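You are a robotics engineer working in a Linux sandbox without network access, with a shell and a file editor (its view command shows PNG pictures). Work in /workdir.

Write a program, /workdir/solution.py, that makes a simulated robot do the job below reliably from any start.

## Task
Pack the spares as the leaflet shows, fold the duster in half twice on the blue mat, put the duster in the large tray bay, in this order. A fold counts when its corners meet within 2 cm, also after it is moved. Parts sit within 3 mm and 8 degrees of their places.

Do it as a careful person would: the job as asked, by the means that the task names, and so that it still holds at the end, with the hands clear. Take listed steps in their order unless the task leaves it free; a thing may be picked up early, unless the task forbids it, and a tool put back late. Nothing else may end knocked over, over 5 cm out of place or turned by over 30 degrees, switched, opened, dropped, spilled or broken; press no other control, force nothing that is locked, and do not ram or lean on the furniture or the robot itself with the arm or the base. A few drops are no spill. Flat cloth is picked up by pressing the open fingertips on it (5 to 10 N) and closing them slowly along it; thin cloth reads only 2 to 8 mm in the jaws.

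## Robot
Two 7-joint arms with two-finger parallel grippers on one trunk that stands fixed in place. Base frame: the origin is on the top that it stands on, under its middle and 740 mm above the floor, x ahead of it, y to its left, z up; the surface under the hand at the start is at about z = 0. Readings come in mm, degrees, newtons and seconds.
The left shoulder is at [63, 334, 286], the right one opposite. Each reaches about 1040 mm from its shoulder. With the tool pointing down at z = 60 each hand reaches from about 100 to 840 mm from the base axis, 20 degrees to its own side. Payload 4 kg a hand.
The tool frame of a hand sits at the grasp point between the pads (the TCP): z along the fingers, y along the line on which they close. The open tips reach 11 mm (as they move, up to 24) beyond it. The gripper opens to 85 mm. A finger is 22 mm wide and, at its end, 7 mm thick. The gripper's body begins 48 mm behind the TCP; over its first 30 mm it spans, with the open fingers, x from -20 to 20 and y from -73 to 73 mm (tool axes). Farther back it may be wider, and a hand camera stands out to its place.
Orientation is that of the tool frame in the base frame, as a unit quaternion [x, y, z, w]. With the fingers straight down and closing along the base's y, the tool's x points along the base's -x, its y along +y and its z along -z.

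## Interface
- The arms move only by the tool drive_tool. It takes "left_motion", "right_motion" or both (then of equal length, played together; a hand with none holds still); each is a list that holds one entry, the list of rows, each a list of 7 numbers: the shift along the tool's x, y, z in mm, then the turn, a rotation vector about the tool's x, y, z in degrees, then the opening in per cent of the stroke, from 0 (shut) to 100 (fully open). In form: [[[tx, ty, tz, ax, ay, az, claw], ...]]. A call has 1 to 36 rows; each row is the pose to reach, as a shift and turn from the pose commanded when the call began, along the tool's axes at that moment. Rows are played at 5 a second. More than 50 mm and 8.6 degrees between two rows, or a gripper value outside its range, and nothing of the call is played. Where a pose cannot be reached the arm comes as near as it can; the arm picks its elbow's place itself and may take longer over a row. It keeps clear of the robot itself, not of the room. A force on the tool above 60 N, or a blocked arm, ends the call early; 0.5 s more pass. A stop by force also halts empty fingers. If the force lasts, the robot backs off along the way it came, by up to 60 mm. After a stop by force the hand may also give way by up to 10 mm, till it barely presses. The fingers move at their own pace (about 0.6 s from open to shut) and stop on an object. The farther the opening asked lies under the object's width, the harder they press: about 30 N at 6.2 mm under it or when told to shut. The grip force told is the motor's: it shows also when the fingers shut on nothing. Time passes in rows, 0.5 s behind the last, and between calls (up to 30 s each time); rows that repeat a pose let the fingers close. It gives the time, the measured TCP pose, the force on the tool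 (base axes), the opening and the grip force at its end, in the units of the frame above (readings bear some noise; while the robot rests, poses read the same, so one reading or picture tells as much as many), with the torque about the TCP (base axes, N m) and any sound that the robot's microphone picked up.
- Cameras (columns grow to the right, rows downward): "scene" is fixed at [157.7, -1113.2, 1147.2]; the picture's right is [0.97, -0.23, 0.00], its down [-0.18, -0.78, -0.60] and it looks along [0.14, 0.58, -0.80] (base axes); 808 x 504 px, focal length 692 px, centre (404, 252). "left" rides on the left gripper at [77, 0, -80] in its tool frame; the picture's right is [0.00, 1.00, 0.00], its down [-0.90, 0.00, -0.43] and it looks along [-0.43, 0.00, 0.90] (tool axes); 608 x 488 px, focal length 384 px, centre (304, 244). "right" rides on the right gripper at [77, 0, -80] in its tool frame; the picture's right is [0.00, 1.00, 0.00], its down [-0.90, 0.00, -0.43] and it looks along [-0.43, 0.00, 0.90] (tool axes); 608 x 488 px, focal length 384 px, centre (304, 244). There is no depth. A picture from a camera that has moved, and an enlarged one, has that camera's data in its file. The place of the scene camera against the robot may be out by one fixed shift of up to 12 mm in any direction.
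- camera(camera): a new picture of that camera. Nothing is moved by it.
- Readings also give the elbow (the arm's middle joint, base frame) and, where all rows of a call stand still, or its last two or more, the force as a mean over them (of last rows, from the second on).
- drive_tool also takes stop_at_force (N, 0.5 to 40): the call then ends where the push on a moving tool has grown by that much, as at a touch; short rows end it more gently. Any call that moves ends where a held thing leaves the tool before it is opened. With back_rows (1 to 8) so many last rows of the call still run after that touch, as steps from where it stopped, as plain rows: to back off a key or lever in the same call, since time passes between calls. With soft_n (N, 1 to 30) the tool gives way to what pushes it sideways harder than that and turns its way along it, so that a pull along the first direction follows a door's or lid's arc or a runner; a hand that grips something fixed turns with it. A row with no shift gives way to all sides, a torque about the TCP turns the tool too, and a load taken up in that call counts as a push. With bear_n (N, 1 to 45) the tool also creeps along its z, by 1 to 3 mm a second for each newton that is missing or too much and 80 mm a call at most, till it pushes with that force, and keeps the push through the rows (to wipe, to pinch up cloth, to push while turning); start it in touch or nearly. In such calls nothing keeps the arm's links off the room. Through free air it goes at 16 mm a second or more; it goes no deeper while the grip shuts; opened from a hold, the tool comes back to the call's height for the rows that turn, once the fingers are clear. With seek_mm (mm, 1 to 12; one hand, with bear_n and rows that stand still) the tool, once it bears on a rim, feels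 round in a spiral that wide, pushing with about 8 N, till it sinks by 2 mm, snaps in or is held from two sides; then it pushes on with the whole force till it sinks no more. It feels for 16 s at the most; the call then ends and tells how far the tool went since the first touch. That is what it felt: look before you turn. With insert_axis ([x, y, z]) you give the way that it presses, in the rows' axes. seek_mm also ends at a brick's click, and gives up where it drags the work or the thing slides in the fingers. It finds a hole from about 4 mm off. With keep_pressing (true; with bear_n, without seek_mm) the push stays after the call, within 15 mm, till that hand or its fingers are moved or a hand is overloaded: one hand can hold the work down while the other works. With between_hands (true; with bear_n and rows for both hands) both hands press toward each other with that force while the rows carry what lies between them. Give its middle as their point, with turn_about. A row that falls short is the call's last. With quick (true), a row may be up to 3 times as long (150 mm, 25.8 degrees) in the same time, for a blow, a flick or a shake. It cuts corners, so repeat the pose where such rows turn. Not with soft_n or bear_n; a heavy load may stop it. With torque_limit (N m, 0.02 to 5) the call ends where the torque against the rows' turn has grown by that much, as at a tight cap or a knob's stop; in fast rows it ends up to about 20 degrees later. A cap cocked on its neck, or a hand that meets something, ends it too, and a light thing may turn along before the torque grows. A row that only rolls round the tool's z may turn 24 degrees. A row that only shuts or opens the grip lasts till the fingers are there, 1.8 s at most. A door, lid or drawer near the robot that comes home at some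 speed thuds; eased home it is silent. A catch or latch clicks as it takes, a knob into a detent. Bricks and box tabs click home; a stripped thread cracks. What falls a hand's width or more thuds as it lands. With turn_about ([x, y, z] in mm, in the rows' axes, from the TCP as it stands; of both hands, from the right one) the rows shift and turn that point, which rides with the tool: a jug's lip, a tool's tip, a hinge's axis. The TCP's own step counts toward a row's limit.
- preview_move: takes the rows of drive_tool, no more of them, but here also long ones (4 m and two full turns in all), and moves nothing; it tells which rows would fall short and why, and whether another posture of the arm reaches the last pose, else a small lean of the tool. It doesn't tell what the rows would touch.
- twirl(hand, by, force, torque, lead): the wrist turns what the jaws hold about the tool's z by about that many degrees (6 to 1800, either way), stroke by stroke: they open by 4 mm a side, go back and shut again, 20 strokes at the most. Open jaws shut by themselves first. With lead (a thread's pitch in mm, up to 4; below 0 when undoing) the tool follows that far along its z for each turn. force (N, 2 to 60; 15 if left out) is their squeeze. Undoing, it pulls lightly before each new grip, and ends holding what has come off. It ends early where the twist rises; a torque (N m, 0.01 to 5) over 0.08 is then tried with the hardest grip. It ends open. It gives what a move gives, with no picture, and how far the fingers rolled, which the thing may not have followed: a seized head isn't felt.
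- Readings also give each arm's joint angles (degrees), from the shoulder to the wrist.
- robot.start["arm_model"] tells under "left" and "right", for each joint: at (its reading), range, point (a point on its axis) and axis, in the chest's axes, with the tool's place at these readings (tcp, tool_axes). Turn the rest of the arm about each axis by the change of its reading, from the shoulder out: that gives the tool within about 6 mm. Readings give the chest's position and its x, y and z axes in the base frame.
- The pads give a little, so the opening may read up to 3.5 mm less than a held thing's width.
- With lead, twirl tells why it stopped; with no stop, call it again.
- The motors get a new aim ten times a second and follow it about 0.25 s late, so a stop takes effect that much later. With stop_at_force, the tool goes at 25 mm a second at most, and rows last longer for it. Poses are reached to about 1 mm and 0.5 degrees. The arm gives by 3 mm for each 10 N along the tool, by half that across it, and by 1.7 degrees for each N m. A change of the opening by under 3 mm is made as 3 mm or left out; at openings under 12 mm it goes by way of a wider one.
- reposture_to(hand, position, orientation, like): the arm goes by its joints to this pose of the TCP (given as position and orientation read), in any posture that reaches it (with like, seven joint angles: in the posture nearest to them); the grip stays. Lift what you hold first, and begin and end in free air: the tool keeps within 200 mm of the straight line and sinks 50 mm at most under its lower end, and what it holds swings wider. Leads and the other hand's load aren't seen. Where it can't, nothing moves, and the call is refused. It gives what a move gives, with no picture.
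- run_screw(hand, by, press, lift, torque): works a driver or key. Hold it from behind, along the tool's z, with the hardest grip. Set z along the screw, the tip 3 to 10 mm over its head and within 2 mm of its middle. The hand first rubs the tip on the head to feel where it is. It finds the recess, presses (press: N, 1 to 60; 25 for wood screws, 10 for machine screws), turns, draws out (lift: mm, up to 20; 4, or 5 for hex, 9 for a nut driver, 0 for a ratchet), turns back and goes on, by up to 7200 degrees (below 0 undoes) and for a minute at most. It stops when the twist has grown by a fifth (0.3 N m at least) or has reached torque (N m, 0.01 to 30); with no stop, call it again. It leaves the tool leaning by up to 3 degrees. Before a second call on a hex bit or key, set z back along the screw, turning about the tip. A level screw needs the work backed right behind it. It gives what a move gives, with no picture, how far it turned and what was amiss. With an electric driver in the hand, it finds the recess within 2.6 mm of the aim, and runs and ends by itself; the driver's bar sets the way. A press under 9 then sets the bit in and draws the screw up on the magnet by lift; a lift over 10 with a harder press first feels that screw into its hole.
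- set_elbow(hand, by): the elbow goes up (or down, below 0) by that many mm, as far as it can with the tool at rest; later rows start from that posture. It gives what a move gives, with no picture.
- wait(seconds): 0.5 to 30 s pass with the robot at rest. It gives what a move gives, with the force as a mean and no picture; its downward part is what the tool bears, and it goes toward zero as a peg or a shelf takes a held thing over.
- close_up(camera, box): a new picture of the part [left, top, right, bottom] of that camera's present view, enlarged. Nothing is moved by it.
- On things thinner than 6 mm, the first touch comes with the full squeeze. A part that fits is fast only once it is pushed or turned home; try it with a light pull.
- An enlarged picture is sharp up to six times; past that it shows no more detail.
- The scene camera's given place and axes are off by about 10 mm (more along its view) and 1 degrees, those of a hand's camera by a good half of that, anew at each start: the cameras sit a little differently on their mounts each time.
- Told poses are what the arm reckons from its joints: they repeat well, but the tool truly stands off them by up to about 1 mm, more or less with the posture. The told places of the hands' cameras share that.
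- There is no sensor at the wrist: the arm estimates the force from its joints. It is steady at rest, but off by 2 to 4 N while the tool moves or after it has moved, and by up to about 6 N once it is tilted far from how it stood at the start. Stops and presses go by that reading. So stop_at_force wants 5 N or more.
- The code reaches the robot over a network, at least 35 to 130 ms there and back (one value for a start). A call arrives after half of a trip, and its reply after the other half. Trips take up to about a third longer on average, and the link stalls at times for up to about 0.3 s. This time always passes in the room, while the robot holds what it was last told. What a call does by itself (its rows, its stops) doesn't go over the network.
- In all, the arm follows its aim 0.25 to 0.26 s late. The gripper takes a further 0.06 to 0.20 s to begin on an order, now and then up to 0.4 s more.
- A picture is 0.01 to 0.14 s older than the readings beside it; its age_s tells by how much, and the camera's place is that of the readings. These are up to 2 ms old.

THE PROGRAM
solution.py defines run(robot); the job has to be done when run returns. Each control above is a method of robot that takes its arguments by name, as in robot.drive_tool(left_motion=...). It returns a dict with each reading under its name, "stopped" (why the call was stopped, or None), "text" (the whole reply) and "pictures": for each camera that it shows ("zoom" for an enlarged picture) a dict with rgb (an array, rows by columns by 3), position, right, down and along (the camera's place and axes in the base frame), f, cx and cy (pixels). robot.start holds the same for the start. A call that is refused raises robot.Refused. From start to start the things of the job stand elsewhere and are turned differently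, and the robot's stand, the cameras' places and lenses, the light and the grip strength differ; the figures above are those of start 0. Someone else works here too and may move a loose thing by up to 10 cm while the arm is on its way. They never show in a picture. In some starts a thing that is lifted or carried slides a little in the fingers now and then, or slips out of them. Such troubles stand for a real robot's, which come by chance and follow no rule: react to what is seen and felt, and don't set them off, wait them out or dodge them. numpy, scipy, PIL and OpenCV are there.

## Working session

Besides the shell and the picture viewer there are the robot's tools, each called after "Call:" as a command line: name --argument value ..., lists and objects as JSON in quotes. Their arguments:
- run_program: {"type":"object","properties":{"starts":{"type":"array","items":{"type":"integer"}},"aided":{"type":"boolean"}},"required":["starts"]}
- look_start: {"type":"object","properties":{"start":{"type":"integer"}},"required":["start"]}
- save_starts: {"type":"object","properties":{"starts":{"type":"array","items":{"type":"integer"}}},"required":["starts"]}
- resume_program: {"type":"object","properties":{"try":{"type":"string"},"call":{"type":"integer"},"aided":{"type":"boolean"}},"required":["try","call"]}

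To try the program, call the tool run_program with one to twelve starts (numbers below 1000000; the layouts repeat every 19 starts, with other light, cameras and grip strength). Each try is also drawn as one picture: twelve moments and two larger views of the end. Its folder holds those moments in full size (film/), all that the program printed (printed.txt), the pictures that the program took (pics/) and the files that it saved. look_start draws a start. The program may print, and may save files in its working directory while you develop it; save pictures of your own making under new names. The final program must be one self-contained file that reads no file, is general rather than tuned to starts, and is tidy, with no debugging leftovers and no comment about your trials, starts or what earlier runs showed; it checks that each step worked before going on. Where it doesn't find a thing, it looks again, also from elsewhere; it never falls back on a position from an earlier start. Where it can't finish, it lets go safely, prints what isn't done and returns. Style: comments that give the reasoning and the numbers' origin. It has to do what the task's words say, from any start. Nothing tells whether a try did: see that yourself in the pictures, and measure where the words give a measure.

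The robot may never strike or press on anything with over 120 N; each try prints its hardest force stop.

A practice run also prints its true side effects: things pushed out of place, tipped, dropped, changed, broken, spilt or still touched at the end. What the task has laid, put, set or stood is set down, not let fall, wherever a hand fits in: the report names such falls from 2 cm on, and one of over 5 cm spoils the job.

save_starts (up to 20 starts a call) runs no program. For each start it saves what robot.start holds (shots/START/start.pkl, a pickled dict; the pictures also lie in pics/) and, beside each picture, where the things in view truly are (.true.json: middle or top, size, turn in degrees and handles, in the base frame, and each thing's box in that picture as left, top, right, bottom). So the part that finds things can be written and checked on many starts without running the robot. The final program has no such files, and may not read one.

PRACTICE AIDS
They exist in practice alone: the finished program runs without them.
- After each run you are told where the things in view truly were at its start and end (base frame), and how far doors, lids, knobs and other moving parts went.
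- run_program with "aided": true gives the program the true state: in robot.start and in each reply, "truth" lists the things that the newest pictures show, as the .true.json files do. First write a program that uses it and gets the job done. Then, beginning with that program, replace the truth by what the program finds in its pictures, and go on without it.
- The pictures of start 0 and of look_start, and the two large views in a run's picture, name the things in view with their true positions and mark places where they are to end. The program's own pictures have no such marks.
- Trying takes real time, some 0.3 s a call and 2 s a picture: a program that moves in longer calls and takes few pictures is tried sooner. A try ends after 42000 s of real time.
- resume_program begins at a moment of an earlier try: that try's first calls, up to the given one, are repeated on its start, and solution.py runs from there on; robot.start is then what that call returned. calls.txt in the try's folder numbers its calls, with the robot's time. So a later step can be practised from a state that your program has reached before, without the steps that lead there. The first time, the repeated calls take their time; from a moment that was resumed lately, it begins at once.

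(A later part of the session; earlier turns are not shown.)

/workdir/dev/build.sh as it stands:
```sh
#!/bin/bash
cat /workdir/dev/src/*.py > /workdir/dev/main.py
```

```bash
cd /workdir && cat dev/src/a_head.py dev/src/c_move.py dev/src/z_run.py
```

```text
"""Pack the spares, fold the duster twice on the mat and lay it in the large tray bay.

Lengths are in mm and angles in degrees. Sizes of the things are their catalogue sizes;
where the things stand is always read from the pictures of the two hand cameras.
"""
import cv2
import numpy as np
from scipy import ndimage
from scipy.optimize import least_squares, nnls
from scipy.spatial.transform import Rotation

HANDS = ("left", "right")
UP = np.array([0.0, 0.0, 1.0])
STROKE = 85.0                              # full opening of the jaws
CAMERA_AT = np.array([77.0, 0.0, -80.0])   # hand camera in the tool frame
CAMERA_TILT = 25.5                         # its axis against the tool's: asin(0.43)
WRIST = 310.0                              # TCP to the centre of the wrist
SHOULDER = {"left": np.array([63.0, 334, 286]), "right": np.array([63.0, -334, 286])}
FOLDED_ARM = 262.0                         # least shoulder-to-wrist span the elbow allows

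# The tray in its own frame: u along the rows of holders, v from the bay to the holders.
TRAY_HALF = (113.0, 165.0)
TRAY_FLOOR, TRAY_RIM = 4.0, 24.0
BAY_CENTRE, BAY_HALF = (0.0, -64.0), (110.0, 95.0)
DIVIDER = 31.0                             # v of the wall between the bay and the holders
RING_TOP, RING_WALL = 20.0, 3.0
MAT_HALF, MAT_TOP = 190.0, 3.0
DUSTER = 270.0                             # side of the open duster


class Spare:
    """A part. `bands` are its stretches as (colour, width, (from height, to height)), the telling one
    first; `tips` is the height above its foot at which the fingertips hold it; `seat` is its holder
    in the tray frame and `holder` that holder's colour."""

    def __init__(self, name, size, height, bands, tips, seat, holder):
        self.name, self.size, self.height, self.bands = name, size, height, bands
        self.tips, self.seat, self.holder = tips, seat, holder
        self.colour, _, self.band = bands[0]
        self.boxy = size[0] != size[1]
        self.two_headed = bands[0][0] == bands[-1][0]   # both ends look alike from afar
        self.radius = np.hypot(*size) / 2 if self.boxy else size[0] / 2
        self.play = 1.0 if self.boxy else 1.5     # between it and its holder, each side
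        self.skin, self.normals, self.paint = self.sample()
        self.colours = np.array([colour for colour, _, _ in bands])[self.paint]

    def sample(self):
        """Some 300 evenly spread points of the surface, with their normals and their band's number."""
        x, y, z = grid = np.mgrid[-20:20, -20:20, -2:66] + 0.5
        solid = np.zeros(x.shape, int)
        for k, (_, width, (low, high)) in enumerate(self.bands):
            across = (abs(x) < width / 2) & (abs(y) < self.size[1] / 2) if self.boxy else np.hypot(x, y) < width / 2
            solid[across & (low < z) & (z < high)] = k + 1
        slope = -np.array(np.gradient(ndimage.gaussian_filter(np.float32(solid > 0), 1.0)))
        shell = np.flatnonzero((solid > 0) & ~ndimage.binary_erosion(solid > 0))
        chosen = np.random.default_rng(0).permutation(shell)[:300]
        normals = slope.reshape(3, -1).T[chosen]
        normals /= np.linalg.norm(normals, axis=1, keepdims=True) + 1e-9
        return grid.reshape(3, -1).T[chosen] + normals / 2, normals, solid.ravel()[chosen] - 1


def nozzle(colour, u):
    return Spare(colour + " nozzle", (18, 18), 46, ((colour, 18, (13, 31)), ("brass", 18, (0, 13))), 19, (u, 65), colour)


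# In the order of the leaflet's steps 2 to 7, each with the holder that the leaflet shows.
SPARES = (
    Spare("oil dropper", (30, 30), 74, (("amber", 30, (1, 47)), ("amber", 23, (47, 52)), ("plain", 16, (52, 64))),
          26, (-81, 129), "amber"),
    Spare("grease pot", (36, 36), 32, (("blue", 36, (24, 32)), ("plain", 34, (0, 24))), 20, (-27, 129), "blue"),
    Spare("test wire spool", (33, 33), 34, (("black", 33, (32, 34)), ("copper", 30, (2, 32)), ("black", 33, (0, 2))),
          20, (27, 129), "brown"),
    Spare("fuse pack", (36, 22), 32, (("plain", 36, (0, 32)),), 19, (81, 129), "bright"),
    Spare("spare sensor", (22, 22), 46, (("black", 22, (36, 46)), ("plain", 21, (0, 36))), 22, (81, 65), "black"),
    nozzle("green", 27), nozzle("yellow", -27), nozzle("red", -81),
)
RINGED = tuple(s for s in SPARES if s.holder in ("amber", "blue", "green", "yellow", "red"))   # these mark the tray


class Trouble(Exception):
    """A step that could not be finished."""


def heading(angle):
    a = np.radians(angle)
    return np.array([np.cos(a), np.sin(a), 0.0])


def bearing(d):
    return np.degrees(np.arctan2(d[1], d[0]))


def wrap(angle, period=360.0):
    return (angle + period / 2) % period - period / 2


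def unit(d):
    return d / max(np.linalg.norm(d), 1e-9)


def at_height(p, z):
    return np.array([p[0], p[1], z], float)


class Frame:
    """A place and a turn on the table; calling it maps (u, v, z) to the base frame."""

    def __init__(self, centre, yaw):
        self.centre, self.yaw = at_height(centre, 0), float(yaw)
        self.u, self.v = heading(yaw), heading(yaw + 90)

    def __call__(self, u, v, z=0.0):
        u, v, z = (np.asarray(x, float)[..., None] for x in (u, v, z))
        return self.centre + u * self.u + v * self.v + z * UP

    def local(self, p):
        d = np.asarray(p, float)[..., :2] - self.centre[:2]
        return np.stack([d @ self.u[:2], d @ self.v[:2]], -1)


# --------------------------------------------------------------------------- motion

def tip_length(gap):
    """How far the fingertips stand beyond the TCP: the linkage draws them back as the jaws open."""
    return float(np.interp(gap, (0, 20, 45, 60, STROKE), (24, 24, 21.5, 18, 11)))


class Pose:
    """A TCP pose. At yaw 0 the jaws close along the base's y, and the camera is always on the side
    yaw + 180. `lean` is a level vector: where the fingers point, and by how many degrees off plumb.
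    The wrists can turn from yaw -30 to 300, so yaws are never wrapped."""

    def __init__(self, place, yaw, lean=np.zeros(3), gap=None):
        self.place, self.yaw, self.lean, self.gap = np.array(place, float), yaw, np.array(lean, float), gap

    @property
    def turn(self):
        tip = Rotation.from_rotvec(np.cross(self.lean, UP), degrees=True)
        return tip * Rotation.from_euler("z", self.yaw, degrees=True) * Rotation.from_quat([0, 1, 0, 0])

    def but(self, **changes):
        return Pose(**{**vars(self), **changes})

    def shifted(self, d):
        return self.but(place=self.place + d)

    def toward(self, other, t):
        mix = [a + t * (b - a) for a, b in zip((self.place, self.yaw, self.lean), (other.place, other.yaw, other.lean))]
        return Pose(*mix, other.gap)

    def eased(self, hand, way=None):
        """Near its own foot the arm can't hold the tool plumb, as the elbow folds only so far. Lean the
        fingers toward `way` (by default toward the foot) until the wrist is far enough out."""
        way = unit(at_height(SHOULDER[hand] - self.place, 0)) if way is None else way
        for extra in np.arange(0, 45, 0.5):
            pose = self.but(lean=self.lean + extra * way)
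            if np.linalg.norm(pose.place - pose.turn.apply(WRIST * UP) - SHOULDER[hand]) >= FOLDED_ARM:
                break
        return pose

    @staticmethod
    def of_tips(tips, yaw, lean, gap):
        """The pose that has the middle between the fingertips at `tips`."""
        pose = Pose(tips, yaw, lean, gap)
        return pose.shifted(-pose.turn.apply(tip_length(gap) * UP))

    @staticmethod
    def looking(target, distance, yaw, slant=0.0, gap=0.0):
        """The pose whose camera looks at `target`, `slant` degrees off straight down."""
        pose = Pose(target, yaw, (CAMERA_TILT - slant) * heading(yaw + 180), gap)
        axis = np.array([-np.sin(np.radians(CAMERA_TILT)), 0, np.cos(np.radians(CAMERA_TILT))])
        return pose.shifted(-pose.turn.apply(distance * axis + CAMERA_AT))


def row_count(legs, step, turn):
    """How many rows of that length and turn the longest of these pairs of poses needs."""
    return max(int(np.ceil(max(np.linalg.norm(a.place - b.place) / step, (abs(a.yaw - b.yaw) + np.linalg.norm(a.lean - b.lean)) / turn, 1)))
               for a, b in legs)


class Arms:
    """Absolute moves on top of drive_tool, whose rows count from the pose last commanded."""

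    def __init__(self, robot):
        self.robot, self.now = robot, robot.start
        self.aim, self.unsure = {}, set()
        for hand in HANDS:
            self.aim[hand] = self.measured(hand, 0.0).but(gap=min(self.width(hand), STROKE))

    def measured(self, hand, near=None):
        turn = Rotation.from_quat(self.now[hand + "_orientation"])
        axis = turn.apply(UP)
        lean = unit(at_height(axis, 0)) * np.degrees(np.arccos(np.clip(-axis[2], -1, 1)))
        yaw = bearing((Rotation.from_rotvec(np.cross(UP, lean), degrees=True) * turn).apply([-1, 0, 0]))
        near = self.aim[hand].yaw if near is None else near
        gap = self.aim[hand].gap if hand in self.aim else None
        return Pose(self.now[hand + "_position"], near + wrap(yaw - near), lean, gap)

    def width(self, hand):
        return self.now[hand + "_gripper_width"]

    def gripping(self, hand):
        return self.width(hand) > 0.45 and self.now[hand + "_grip_force"] > 2.5   # one layer of cloth reads 0.5 mm or more

    def force(self, hand):
        return np.array(self.now[hand + "_contact_force"], float)

    def motions(self, rows):
        """{hand: [Pose, ...]} as the robot takes it: along the tool's axes, from the pose last commanded."""
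        motions = {}
        for hand, poses in rows.items():
            back = self.aim[hand].turn.inv()
            motions[hand + "_motion"] = [[
                [*back.apply(p.place - self.aim[hand].place).tolist(),
                 *(back * p.turn).as_rotvec(degrees=True).tolist(),
                 float(np.clip((p.gap or 0) / STROKE * 100, 0, 100))] for p in poses]]
        return motions

    def can(self, rows):
        """Whether the arms could pass through {hand: [Pose, ...]}, by the robot's own reckoning."""
        # The way there is split in two, so that a turn by over 180 degrees can be told from one the other way round.
        motions = self.motions({hand: [self.aim[hand].toward(poses[0], 0.5), *poses] for hand, poses in rows.items()})
        for (steps,) in motions.values():
            for before, row in zip(steps, steps[1:]):
                turn = np.array(row[3:6])
                row[3:6] = min(turn, turn - 360 * unit(turn), key=lambda t: np.linalg.norm(t - before[3:6])).tolist()
        return "fall short" not in self.robot.preview_move(**motions)["text"]

    def play(self, rows, **options):
        """Drive through {hand: [Pose, ...]}. True if every row was played and reached."""
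        for first in range(0, len(next(iter(rows.values()))), 36):
            chunk = {hand: poses[first:first + 36] for hand, poses in rows.items()}
            self.now = self.robot.drive_tool(**self.motions(chunk), **options)
            done = not self.now["stopped"]
            for hand, poses in chunk.items():
                self.aim[hand] = poses[-1]
                there = self.measured(hand)
                off = np.linalg.norm(there.place - poses[-1].place)
                twist = np.degrees((there.turn.inv() * poses[-1].turn).magnitude())
                loaded = np.linalg.norm(self.force(hand)) > 5
                # After a stop or a press the robot's aim is only roughly known, and a loaded arm gives:
                # take the reading for it, and once more when the hand is next in free air.
                if self.now["stopped"] or "bear_n" in options or off > 8 or twist > 3:
                    self.aim[hand] = there
                    self.unsure.add(hand)
                    done = done and ("bear_n" in options or (off < 15 and twist < 5))
                elif not loaded and (hand in self.unsure or off > 2.5 or twist > 1):
                    self.aim[hand] = there
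                    self.unsure.discard(hand)
            if not done:
                return False
        return True

    def go(self, step=45.0, ease=None, **ways):
        """Straight lines through the waypoints given as left= and right=, `step` mm a row. Other
        keywords go to drive_tool. A waypoint without a gap keeps the jaws as they are."""
        options = {k: ways.pop(k) for k in list(ways) if k not in HANDS}
        ways = {hand: way if isinstance(way, list) else [way] for hand, way in ways.items()}
        rows = {hand: [self.aim[hand]] for hand in ways}
        for goals in zip(*ways.values()):
            legs = {}
            for hand, goal in zip(ways, goals):
                start = rows[hand][-1]
                legs[hand] = start, goal.but(gap=start.gap if goal.gap is None else goal.gap).eased(hand, ease)
            count = row_count(legs.values(), step, 6.5)
            for k in range(1, count + 1):
                # A row may turn by 8.6 degrees. Where the easing sets in suddenly, one has to be split.
                row = {hand: (rows[hand][-1], a.toward(b, k / count).eased(hand, ease)) for hand, (a, b) in legs.items()}
                parts = row_count(row.values(), 49.0, 8.2)
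                for hand, (a, b) in row.items():
                    rows[hand] += [a.toward(b, j / parts) for j in range(1, parts + 1)]
        return self.play({hand: r[1:] for hand, r in rows.items()}, **options)

    def reposture(self, hand, pose, joints):
        """Go there by the joints, into the posture nearest to these angles, if the robot finds a way."""
        try:
            self.now = self.robot.reposture_to(hand=hand, position=pose.place.tolist(),
                                               orientation=pose.turn.as_quat().tolist(), like=joints)
        except self.robot.Refused:
            return
        self.aim[hand] = self.measured(hand, pose.yaw)

    def settle(self, hand, pose):
        """Go there and take out what the joints' friction leaves over, about a millimetre."""
        self.go(30.0, **{hand: pose})
        for _ in range(2):
            there = self.measured(hand)
            if np.linalg.norm((there.place - pose.place)[:2]) < 0.4:
                break
            self.aim[hand] = there
            self.go(**{hand: pose})

    def jaws(self, steps=1, **gaps):
        self.play({hand: [self.aim[hand].but(gap=self.aim[hand].gap + (gap - self.aim[hand].gap) * k / steps)
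                          for k in range(1, steps + 1)] for hand, gap in gaps.items()})

    def lift(self, z, *hands, step=30.0):
        """Straight up to that height, for those of the hands that are lower."""
        ways = {h: self.aim[h].but(place=at_height(self.aim[h].place, z)) for h in hands if self.aim[h].place[2] < z}
        return self.go(step, **ways) if ways else True

    def touch(self, hand, depth, force=5.0):
        """Sink by `depth` at most, until something is felt. True if it was."""
        self.go(3.0, stop_at_force=force, **{hand: self.aim[hand].shifted(-depth * UP)})
        return "force" in (self.now["stopped"] or "")


# --------------------------------------------------------------------------- the job

def log(*words, show=False, snap=0, once=0):
    pass


def fold_and_stow(bench, packer):
    """Begin again from the open duster until it lies in the bay with its corners together. How the lower
    layers come to lie can't be corrected once they are stacked."""
    folder, mishaps = Folder(bench), 0
    while mishaps < 4:
        try:
            if folder.fold():
                packer.pack_all()   # also finds the tray anew
                if folder.stow() and folder.lies_in_bay():
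                    return
            print("The duster is not folded neatly enough.")
        except (Trouble, bench.robot.Refused, cv2.error, ValueError) as trouble:   # the last two: an outline too odd to be fitted
            print(f"An attempt at the duster broke off: {trouble}.")
            mishaps += 1
            clear_hands(bench)
        log(" REDO", round(bench.arms.now["time_s"]))
        if folder.late():
            break
    raise Trouble("it does not lie in the bay with its corners together")


def clear_hands(bench):
    """Set down whatever a hand still holds, and take both out of the way."""
    arms = bench.arms
    for hand in HANDS:
        if arms.gripping(hand):
            arms.touch(hand, max(arms.aim[hand].place[2] - 30, 1), 6)
            arms.jaws(3, **{hand: min(arms.width(hand) + 20, STROKE)})
        arms.lift(HOVER, hand)
    for hand in HANDS:
        bench.park(hand)


def run(robot):
    bench = Bench(robot)
    packer = Packer(bench)
    undone = "the spares are not packed, and the duster is not folded or put away"
    try:
        bench.get_bearings()
        packer.survey()
        packer.pack_all()
        undone = "the duster is not folded and put away"
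        fold_and_stow(bench, packer)
        undone = "the spares are not all in place"
        if wrong := packer.misplaced():
            raise Trouble(f"the {wrong[0].name} has left its holder")
        print("Done: the spares are packed, and the folded duster lies in the bay.")
    except (Trouble, robot.Refused) as trouble:
        print(f"Not done: {undone} ({trouble}).")
    clear_hands(bench)
```

```bash
cd /workdir && cat dev/chain.py | head -60; python3 dev/chain.py '200_*' | cut -c1-220; cat dev/once.py dev/mk.sh
```

```text
"""per attempt: half fold, stack on mat, nose width, stack in bay (rel. L4), and what the program measured"""
import sys,glob,re,numpy as np
def cs(l): return np.array([[float(x) for x in m] for m in re.findall(r'(-?\d+),(-?\d+),(-?\d+)',l)])
def rel(C): return ' '.join('%3d,%3d,%2d'%tuple(c-C[3]) for c in C[:3])
def sp(C,n): return max(np.linalg.norm((a-b)[:n]) for a in C for b in C)
for d in [d for g in sys.argv[1].split(',') for d in sorted(glob.glob('/workdir/runs/'+g))]:
    row=None
    def out():
        if row and len(row)>2: print(' | '.join(row))
    for l in open(d+'/log.txt'):
        if ' FLAT ' in l: out(); row=[d[-11:-8]+'/'+d.split('start')[1]]; st=0; w=[]
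        if not row: continue
        C=cs(l)
        if ' measure ' in l and st==0 and len(C)==4: row.append('TB %3d,%3d %3d,%3d'%(*(C[2]-C[3])[:2],*(C[1]-C[0])[:2])); st=1
        if ' taken ' in l: t=l.split(); w.append(t[4]); last=C
        if ' APART ' in l and len(C)==4:
            t=l.split(); row.append('%-8s'%'/'.join(w[-2:])+rel(C)+' =%2d/%2d'%(sp(C,2),sp(C,3))+' m'+','.join('%2d'%float(x) for x in t[3:6] if ',' not in x)); w=[]
    out()
00_/100 | TB -13,-20 -19,  7 | 3.2     -13, -7, 9  -7, -2,10  -7,-12,-3 =14/17 m 8,14 | 6.8      -6, -4, 8  -3, -2, 7  -3, -9,-4 = 9/13 m 6, 4,12
00_/100 | TB  -6, -3 -19, -5 | 6        -3,  8,13  -2, -5, 0  -5,  2, 7 =13/18 m 5,27
00_/101 | TB -11,  0 -18, 18 | 2.9     -15, -1,10  -9, 10,13  -9,  2, 0 =15/18 m 3,10 | 4.4      -9,  1,13  -7,  9,14  -9,  4, 0 =11/18 m 8,10,11
00_/103 | TB  -6,  3 -16, 16 | 7.9/4    -6,  2,23 -13, 11, 6  -2,  9, 3 =17/23 m 3,14
00_/104 | TB   1, -1  17, 25 | 2.9       6, -4,23 -14,  2, 7   1,  0, 2 =20/26 m12,11
00_/105 | TB -20, -1 -20,  8 | 3.2     -25,  8,13 -21,  8,-1 -20,  4, 1 =26/29 m 8,12
00_/106 | TB  22,  3  19,-19 | 3.1      -7, -1, 6 -11, -1, 2  -5, -4, 0 =11/11 m 6,11 | 6.5      -2,  5, 9  -1,  8, 4  -2, -5, 1 =13/13 m 2, 2,12
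200/95 | TB  14,-17   8,-16 | 5.3      -5,-10,-5 -14,-17,-5   2,-27,-10 =27/28 m 6,12 | 8.1       9, -9,-5  -3,-18,-2  11,-27,-8 =29/30 m11,16,13
200/96 | TB   6, -8  15, 32 | 3.2       9,  7,26 -21,  7, 5  -2, -1, 3 =30/36 m 6,22
200/96 | TB -19,-21 -17, -3 | 3.2      -4, 14,14 -20,  1,13  -1, 21,16 =27/27 m 5,18
200/97 | TB   4,  7  -1,  0 | 8.4/2.9  -2,  1,12  -4,  1,11   1,  3, 1 = 5/12 m 7,10 | 7.2       5, -3,10  -3, -2,10  -1,  1, 2 = 8/11 m 7, 7,13
200/98 | TB   4, -1 -17,  4 | 8.5/3.6  19, -2, 6   2, -1, 5  -6, -1,10 =25/25 m15,10
200/99 | TB  20, -3   1,  0 | 4.8      -3, -2,13 -11, 11, 1  17, -6,-1 =32/32 m 1,15
200/99 | TB   2,  7 -12,  4 | 7.6/7.9  18,  2,18  18,  5, 5  -6,  2, 3 =24/28 m18,11


# practice: with the aid, cloth only and at least two attempts
_run, _survey, _in_bay = run, Folder.survey, Folder.lies_in_bay


def _short_survey(s, *a):
    if s.arms.now["time_s"] > 1000:
        raise Trouble("practice limit")
    return _survey(s, *a)


def _again(s):
    ok = _in_bay(s)
    log(" VERDICT", ok, round(s.arms.now["time_s"]))
    return ok and s.arms.now["time_s"] > 700


def run(robot):
    if "truth" in robot.start:
        Packer.survey = Packer.pack_all = lambda s: None
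        Packer.misplaced = lambda s: []
        Folder.survey, Folder.lies_in_bay = _short_survey, _again
    _run(robot)
#!/bin/bash
# mk.sh patience : solution.py = program + practice log
cd /workdir; bash dev/build.sh; cat dev/main.py dev/harness.py > solution.py; echo "PATIENCE = $1" >> solution.py; python3 -c "import solution"
```

```bash
cd /workdir && cat dev/harness.py; cat dev/final.py
```

```text
# --------------------------------------------------------------------------- practice log
import pickle
_S = dict(calls=0, bench=None, truth=None, order=None, last="")
np.set_printoptions(precision=1, suppress=True, linewidth=170)


def _corners(ordered=True):
    t, b = _S["truth"], _S["bench"]
    if not t or "own_corners" not in t or b.mat is None:
        return ""
    C = np.array(t["own_corners"])
    C = C[_S["order"]] if ordered and _S["order"] else C
    return " ".join(",".join(str(int(round(x))) for x in c) for c in np.c_[b.mat.local(C), C[:, 2]]) + f" |{max(np.linalg.norm(p - q) for p in C for q in C):.0f}"


def log(*w, show=False, snap=0, once=0):
    b = _S["bench"]
    if snap:
        if _S["truth"] and w[0].strip() in ("taken", "turned", "gate", "opened", "evened", "drawn", "felt"):
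            b.robot.camera(camera="scene")
        w = (*w, _corners())
    s = " ".join(f"{x:.2f}".rstrip("0").rstrip(".") if isinstance(x, (float, np.floating)) else str(x) for x in w)
    if once and s == _S["last"]:
        return
    _S["last"] = s
    with open("log.txt", "a") as f:
        f.write(f"[{_S['calls']}] {s}\n")
    if b and b.tray is not None:
        pickle.dump(dict(mount=b.mount, white=b.white, tray=(b.tray.centre, b.tray.yaw), mat=b.mat and (b.mat.centre, b.mat.yaw)), open("bench.pkl", "wb"))


class _Counted:
    def __init__(s, r):
        s._r = r

    def __getattr__(s, k):
        a = getattr(s._r, k)
        if not callable(a) or k == "Refused":
            return a

        def f(**y):
            _S["calls"] += 1
            r = a(**y)
            if k == "camera":
                _S["truth"] = next((t for t in r.get("truth", []) if t["name"] == "duster"), _S["truth"])
            if k == "preview_move" and "fall short" in r["text"]:
                log("  ?? cannot", r["text"][r["text"].index("fall short"):][:160].replace("\n", " "))
            if "left_joint angles" in r:
                with open("joints.txt", "a") as fj:
                    fj.write(f"{_S['calls']} " + " | ".join(" ".join(f"{x:.0f}" for x in r[h + "_position"]) + " : " + " ".join(f"{x:.0f}" for x in r[h + "_joint angles"]) for h in HANDS) + "\n")
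            if k == "drive_tool":
                note = [r["stopped"][:150]] if r["stopped"] and "as was asked" not in r["stopped"] else []
                note += [f"{h} F {np.array(r[h + '_contact_force'])}" for h in HANDS if np.linalg.norm(r[h + "_contact_force"]) > 14]
                if note:
                    log("  !!", *note)
            return r
        return f


_init, _view_of, _fold_once = Bench.__init__, Folder.view_of, Folder.fold_once


def _new_init(s, robot):
    _init(s, _Counted(robot))
    _S["bench"] = s


def _new_view_of(s, *a):
    o = _view_of(s, *a)
    log(" truth", _corners(False))
    return o


def _new_fold_once(s, quad, *a):
    if _S["truth"] and "own_corners" in _S["truth"]:
        _S["order"] = [int(np.linalg.norm(np.array(_S["truth"]["own_corners"]) - quad[k], axis=1).argmin()) for k in (3, 0, 1, 2)]
    log(" FLAT", round(s.arms.now["time_s"]), _corners())
    return _fold_once(s, quad, *a)


Bench.__init__, Folder.view_of, Folder.fold_once = _new_init, _new_view_of, _new_fold_once
"""final.py [patience]: solution.py = the program without its practice log"""
import ast, re, subprocess, sys
subprocess.run(["bash", "/workdir/dev/build.sh"])
src = open("/workdir/dev/main.py").read()
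lines = src.split("\n")
drop = set()
is_log = lambda n: isinstance(n, ast.Expr) and isinstance(n.value, ast.Call) and getattr(n.value.func, "id", "") == "log"
for node in ast.walk(ast.parse(src)):
    if is_log(node):
        assert lines[node.lineno - 1].strip().startswith("log("), node.lineno
        drop |= set(range(node.lineno, node.end_lineno + 1))
    if isinstance(node, ast.FunctionDef) and node.name == "log":
        drop |= set(range(node.lineno, node.end_lineno + 3))
    if isinstance(node, ast.If) and all(map(is_log, node.body)):
        assert not node.orelse
        print("sole body:", lines[node.lineno - 1].strip())
        drop |= set(range(node.lineno, node.end_lineno + 1))
out = "\n".join(l for i, l in enumerate(lines, 1) if i not in drop)
if len(sys.argv) > 2:
    out = re.sub(r"PATIENCE = \d+\.0", f"PATIENCE = {sys.argv[2]}.0", out)
compile(out, "solution.py", "exec")
open(sys.argv[1], "w").write(out)
print(len(out.split("\n")), "lines; longest", max(map(len, out.split("\n"))))
```

```bash
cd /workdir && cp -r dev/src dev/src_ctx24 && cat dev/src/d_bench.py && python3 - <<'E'
import glob,numpy as np
# joint 4 statistics
import collections
c=collections.Counter()
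for f in glob.glob('runs/200_*/joints.txt')+glob.glob('runs/198_*/joints.txt'):
    for l in open(f):
        a,b=l.split('|')
        for h,s in zip('LR',(a,b)):
            j=[float(x) for x in s.split(':')[1].split()]
            if abs(j[3])>=139: c[h,abs(j[3])]+=1
print(sorted(c.items()))
E
grep -h "cannot" runs/200_*/log.txt | grep '??' | sed 's/^\[[0-9]*\]//' | sed 's/[0-9.]\+/N/g' | sort | uniq -c | sort -rn | head
```

```text
# --------------------------------------------------------------------------- the bench

PARKED = {"left": Pose((220, 110, 330), 135), "right": Pose((420, -470, 330), 135)}
ELBOW_UP = {"left": [54, -5, 0, 107, 0, 78, -2], "right": [-21, 10, 0, 91, 0, 79, -21]}   # joints there, with the rolls at 0
HOVER = 165.0   # TCP height from which what lies under the tool shows clear of the fingers and their load


class Bench:
    """The robot with what it has learnt about its cameras and the table."""

    def __init__(self, robot):
        self.robot, self.arms = robot, Arms(robot)
        self.mount = {hand: np.zeros(6) for hand in HANDS}
        self.white = {hand: np.ones(3) for hand in HANDS}
        self.tray = self.mat = None

    def look(self, hand, pose=None):
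        arms = self.arms
        if pose is not None and not arms.go(**{hand: pose}) and np.linalg.norm(arms.aim[hand].place - pose.place) > 80:
            self.park(hand)   # the robot itself was in the way
            arms.go(**{hand: pose})
        picture = self.robot.camera(camera=hand)["pictures"][hand]
        return View(picture, self.mount[hand], self.white[hand])

    def park(self, hand):
        """Up and back toward the arm's own side, in one line: a stretched arm can't go straight up.
        Work near its foot can wind the upper arm round, which would cost it reach; that is undone here."""
        arms, pose = self.arms, PARKED[hand]
        if np.linalg.norm(arms.aim[hand].place - pose.place) > 5:
            arms.go(**{hand: pose})
        if abs(np.subtract(arms.now[hand + "_joint angles"], ELBOW_UP[hand])).max() > 35:
            arms.reposture(hand, pose, ELBOW_UP[hand])

    def find_tray(self):
        """Look over the right arm's part of the table until the tray shows."""
        for x, y in ((400, -430), (480, -300), (420, -600), (300, -560), (560, -460)):
            tray = self.look("right", Pose((x, y, 330), 135)).tray()
            if tray is not None:
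                self.tray = tray
                return
        raise Trouble("the tray was not found")

    def rings(self, view, reach, spares=RINGED):
        """Sightings of those empty holders that lie clear of the picture's edge and the fingers."""
        found = []
        for spare in spares:
            x, y = view.project(self.tray(*spare.seat, RING_TOP / 2))
            if 35 < x < 573 and 35 < y < (255 if abs(x - 304) < 150 else 300):
                centre, quality = view.holder(spare, self.tray, reach)
                if quality > 0.4:
                    found.append((view, spare, view.project(centre)))
        return found

    def learn_tray(self):
        """Find the tray. Its grey floor tells the right camera's colour cast, its rings the true mount."""
        self.find_tray()
        # Near and far, turned and shifted: only so do a mount's shift and its twist come apart.
        views = [self.look("right", Pose(self.tray(u, v, z), self.tray.yaw + yaw)) for u, v, z, yaw in
                 ((-30, 30, 300, 180), (-20, 90, 170, 180), (-30, 70, 160, 265), (40, 110, 290, 265), (-30, 110, 170, 90))]
        floor = np.concatenate([view.plan(view.rgb, Frame(self.tray(u, -10), 0), TRAY_FLOOR, 16, 2).reshape(-1, 3)
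                                for view in views for u in (-55, 55)])
        grey = np.median(floor[floor.min(axis=1) > 75], axis=0)   # not the fingers, nor outside the picture
        self.white["right"] = grey / grey[1]
        for view in views:
            view.set_white(self.white["right"])
        for reach in (20, 5):
            seen = [s for view in views for s in self.rings(view, reach)]
            if len(seen) < 10:
                return False
            self.mount["right"], self.tray, miss = fit_mount(
                views, lambda tray: [view.project(tray(*spare.seat, (TRAY_FLOOR + RING_TOP) / 2)) - px for view, spare, px in seen],
                self.tray, self.mount["right"])
        log("calibrated right", self.mount["right"], len(seen), miss, self.tray.centre, self.tray.yaw)
        return miss < 0.6

    def learn_mat(self):
        """Find the mat, with its u toward the tray. Its blue and its edges calibrate the left camera."""
        for x, y in ((130, -110), (300, -100), (200, 50), (250, -220)):
            view = self.look("left", Pose.looking((x, y, 0), 480, 135))
            if (mat := view.mat()) is not None:
                break
        else:
            return False
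        toward = bearing(self.tray.centre - mat.centre)
        self.mat = mat = Frame(mat.centre, toward + wrap(mat.yaw - toward, 90))
        blue = np.median(view.rgb[view.colour("mat") > 0.9], axis=0)
        self.white["left"] = blue / blue[1] / np.exp((-0.31, 0, 0.26))   # the mat's own colour under white light
        views = [self.look("left", Pose.looking(mat(u, v), distance, mat.yaw + yaw, slant)) for u, v, distance, yaw, slant in
                 ((-40, 40, 480, 180, 0), (-110, 150, 240, 180, 25), (-70, 90, 330, 100, 20), (90, 110, 250, 180, 5), (20, 90, 400, 260, 10))]
        for reach in (25, 6):
            seen = [(view, k, view.mat_edge(Frame(self.mat.centre, self.mat.yaw + k), reach)) for view in views for k in (0, 90, 180, 270)]
            if sum(len(px) for _, _, px in seen) < 60:
                return False
            self.mount["left"], self.mat, miss = fit_mount(
                views, lambda mat: [(Frame(mat.centre, mat.yaw + k).local(view.hit(px, MAT_TOP))[:, 0] - MAT_HALF)
                                    * view.f / view.place[2] for view, k, px in seen], self.mat, self.mount["left"])
        log("calibrated left", self.mount["left"], sum(len(px) for _, _, px in seen), miss, self.mat.centre, self.mat.yaw, show=True)
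        return miss < 0.6

    def get_bearings(self):
        self.arms.jaws(left=0, right=0)   # shut fingers hide least of the picture
        self.park("left")
        if not any(self.learn_tray() for _ in range(3)):
            raise Trouble("the right camera could not be calibrated on the tray's rings")
        self.park("right")
        if not any(self.learn_mat() for _ in range(3)):
            raise Trouble("the blue mat was not found")
        self.park("left")
[(('L', 139.0), 1), (('L', 140.0), 4), (('L', 141.0), 11), (('L', 142.0), 11), (('L', 143.0), 1), (('L', 144.0), 3), (('R', 139.0), 47), (('R', 140.0), 204), (('R', 141.0), 285), (('R', 142.0), 186), (('R', 143.0), 67), (('R', 144.0), 4)]
      7    ?? cannot fall short: row N, N, N (row N: the arm would meet the robot's body; short by N mm and N degrees; another posture of the arm reaches the last pose)
      2    ?? cannot fall short: row N, N (row N: the arm would meet the robot's body; short by N mm and N degrees; another posture of the arm reaches the last pose)
      2    ?? cannot fall short: row N (row N: the arm would meet the other arm; short by N mm and N degrees; another posture of the arm reaches the last pose)
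      1    ?? cannot fall short: row N, N, N, N (row N: the arm would meet the other arm; short by N mm and N degrees; another posture of the arm reaches the last pose)
      1    ?? cannot fall short: row N, N, N (row N: the arm would meet the other arm; short by N mm and N degrees; no clear posture reaches the last pose from here; it does wi
      1    ?? cannot fall short: row N, N (row N: the arm would meet the other arm; short by N mm and N degrees; another posture of the arm reaches the last pose) right hand 
      1    ?? cannot fall short: row N, N (row N: the arm would meet the other arm; short by N mm and N degrees; another posture of the arm reaches the last pose)
      1    ?? cannot fall short: row N (row N: the arm would meet the robot's body; short by N mm and N degrees; another posture of the arm reaches the last pose)
      1    ?? cannot fall short: row N (row N: the arm would meet the other arm; short by N mm and N degrees; another posture of the arm reaches the last pose) right hand woul
```

```bash
cd /workdir && ls dev | tr '\n' ' '; grep -h -i "variant\| PINCH\|two-phase" runs/192_*/log.txt | head -8; ls runs/192_start68 | head -20; tail -40 runs/192_start68/solution.py 2>/dev/null | head -60; cat dev/mid3.py; python3 dev/mid3.py 2>&1 | tail -70 | cut -c1-170
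```

```text
__pycache__ base.py base2.py batch.py bay.py build.sh chain.py cl.py clip.py cset.py draws.py droptest.py dv.py ears.py ed.py even.py even2.py ex.py ex2.py ex3.py ex4.py ex5.py ex6.py ex7.py ex8.py exn.py f.sh f1.py f2.py final.py flats.py halves.py harness.py hw.py lays.py lg.sh main.py maskchk.py maskchk2.py mc.py mend7.py mends.py mends2.py mends3.py mends4.py mends5.py mends6.py mid.py mid2.py mid3.py mk.sh mont.py once.py opens.py ov.py page.py q.py quarters.py r.sh replay.py shots.py sides.py snag.py sp.py src src_16a src_ctx11 src_ctx12 src_ctx13 src_ctx14 src_ctx15 src_ctx17 src_ctx18 src_ctx19 src_ctx20 src_ctx21 src_ctx22 src_ctx23 src_ctx24 src_ctx9 st.py stack.py story.py t.sh tiles.py v0.py x2.py [37]   pinched ('l', 30, 6.8)
[48]   pinched ('r', 28, 1.6)
[78]   pinched ('l', 29, 2.4) ('r', 29, 2.4)
[93]  VARIANT (58, 26)
[102]   pinched ('l', 31, 2.0) ('r', 32, 2.8)
[190]   pinched ('r', 32, 4.8)
[206]   pinched ('l', 32, 2.8)
[217]   pinched ('r', 28, 2.0)
bench.pkl
calls.txt
film
film.png
joints.txt
log.txt
looks.pkl
ord.pkl
pics
printed.txt
shots.png
solution.py
tiles.png
import sys; sys.path.insert(0,'/workdir/dev')
import st, dv
main=st.main
def run(robot):
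    n=dv.start_no()
    V=[(58,26),(52,26)] if n<74 else [(52,26),(58,26)] if n<77 else [(56,0),(58,26)]
    f=main.Folder.fold_once
    def g(s,*a):
        v=V.pop(0); main.P.update(wide1=v[0],ease1=v[1]); dv.log(' VARIANT',v); return f(s,*a)
    main.Folder.fold_once=g
    main.LIMITS=((24,19),(45,19)); main.ROUNDS=8
    st.whole(robot,pack=False)
import sys; sys.path.insert(0,'/workdir/dev')
from clip import *
import types
def cs(l): return np.array([[float(x) for x in m] for m in re.findall(r'(-?\d+),(-?\d+),(-?\d+)',l)])
R=[]
for d in sorted(glob.glob('runs/19[015789]_*')+glob.glob('runs/20*_*')):
    if not os.path.exists(d+'/bench.pkl'): continue
    L=open(d+'/log.txt').read().split('\n'); b=pickle.load(open(d+'/bench.pkl','rb'))
    if not b.get('mat'): continue
    mat=M.Frame(*b['mat'])
    for i in [i for i,l in enumerate(L) if ' FLAT ' in l]:
        seg=L[i:i+14]; g=lambda k:next((l for l in seg if k in l),'')
        F=cs(seg[0]); C=cs(g(' measure '))
        if len(C)<4 or len(F)<4: continue
        w=re.findall(r", (\d+), ([\d.]+)\)",g('pinched'))[::-1]
        mR,mL=(F[0]+F[1])[:2]/2,(F[2]+F[3])[:2]/2; p=mR+35*M.unit(mL-mR)
        lean=np.linalg.norm(M.Folder.reach(None,'right',mat(*p,5),mat.yaw+180+M.bearing(mR-mL),45).lean)
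        R.append((lean,d[5:8],d.split('start')[1],*p,float(w[0][1]),C[0,1]-157,C[1,1]-157,float(w[1][1]),C[3,1]-157,C[2,1]-157))
A=np.array([(r[0],*r[5:]) for r in R])
ok=lambda B,T:(abs(B-T)<=10)&(np.minimum(B,T)>=-13)
for lo,hi in ((0,1),(1,7),(7,11),(11,15),(15,40)):
    a=A[(A[:,0]>=lo)&(A[:,0]<hi)]; print('lean',lo,hi,'n',len(a),'R jam',(a[:,1]>2.25).sum(),'R ok',ok(a[:,2],a[:,3]).sum(),'| L jam',(a[:,4]>2.25).sum(),'L ok',ok(a[:,5],a[:,6]).sum())
for r in sorted(R)[:40]: print('%4.1f %s %3s %4.0f %3.0f | %.1f %3d %3d | %.1f %3d %3d'%r)
lean 0 1 n 9 R jam 5 R ok 7 | L jam 3 L ok 6
lean 1 7 n 16 R jam 7 R ok 7 | L jam 7 L ok 12
lean 7 11 n 15 R jam 6 R ok 8 | L jam 7 L ok 10
lean 11 15 n 16 R jam 9 R ok 7 | L jam 5 L ok 14
lean 15 40 n 26 R jam 12 R ok 8 | L jam 13 L ok 17
 0.0 190  51  136 109 | 4.8   2 -20 | 2.0  -6  -8
 0.0 197  86   97 100 | 1.9   3   1 | 3.1 -20  -2
 0.0 197  94  127  92 | 2.5  -2  -3 | 2.0  10 -14
 0.0 198  51  150 102 | 2.0  -2   2 | 2.0   1   2
 0.0 199  59  134  77 | 2.0  -2  -5 | 4.3 -15  15
 0.0 200 100  138  96 | 3.2  -4  -9 | 4.0   1  -2
 0.0 200  98  144  79 | 2.9  -7  -3 | 2.0   0  -1
 0.5 199  62  121  77 | 2.0 -12  -7 | 2.0  -5  -5
 0.5 200 103  128  72 | 4.0 -21  -5 | 2.0  -4  -1
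 1.0 190  44  119  74 | 2.0  -8   3 | 2.0 -15   1
 1.0 190  46  132  71 | 3.8 -15  -8 | 4.9  -6 -12
 1.5 191  60  123  72 | 4.4  -1   3 | 4.4   1   2
 2.0 200  97  132  68 | 1.9  -2  -2 | 1.9  -9  -2
 2.5 190  55  138  61 | 3.2  -4 -19 | 2.8 -15  17
 3.0 195  82  125  66 | 2.0  -1   2 | 2.0   0  -1
 3.0 200 104  116  89 | 1.9 -27  -2 | 1.9   0  -1
 5.5 191  59  134  60 | 8.9 -28   1 | 5.6   2   0
 5.5 191  62  128  60 | 2.0  11 -12 | 2.0  -5   0
 5.5 191  65  114  67 | 2.0  -4   0 | 4.8  -9  -7
 5.5 198  46  133  60 | 2.1  -5  -5 | 2.1   0   3
 5.5 200 100  129  59 | 3.2  -4   3 | 2.0   0 -20
 6.0 198  52  160  71 | 1.9   0   2 | 1.9  -2   2
 6.5 191  62  131  54 | 7.2  -9 -33 | 7.5 -12 -15
 6.5 198  44  126  56 | 2.5 -18 -17 | 2.0  -1   1
 6.5 199  65  129  56 | 2.0 -17  -5 | 2.5  -4   1
 7.0 200 103  131  52 | 3.5 -50 -15 | 4.0  -9 -12
 7.0 200  95  118  58 | 1.7 -26 -42 | 2.0   6 -11
 7.5 198  55  123  55 | 2.1   8 -15 | 2.1  -5   2
 7.5 200 106  133  74 | 6.5 -24 -15 | 6.5  -3   0
 7.5 191  65  121  59 | 3.9 -14 -26 | 4.8 -15   1
 8.0 197  89  131  73 | 2.1  -2 -12 | 2.1  -2  -6
 8.0 197  88  138  69 | 3.2 -21  -6 | 2.0   2   0
 8.0 197  93  128  53 | 1.9   0  -8 | 3.1  -4   0
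 8.5 191  63  120  53 | 2.1  -8  -8 | 2.1   1  -3
 8.5 197  88  141  67 | 4.0  -6 -15 | 2.0   9 -14
 8.5 197  94  118  78 | 2.0  -7   1 | 2.0   0  -8
 9.5 200  99  126  73 | 3.1  -1  -1 | 4.0  -7 -10
10.5 191  59  111  56 | 2.0  -6   2 | 4.0  -3  -2
10.5 191  63  130  42 | 2.1 -11  -2 | 2.1  13 -14
10.5 197  85  128  72 | 2.0   0   2 | 2.4 -16  -3
```

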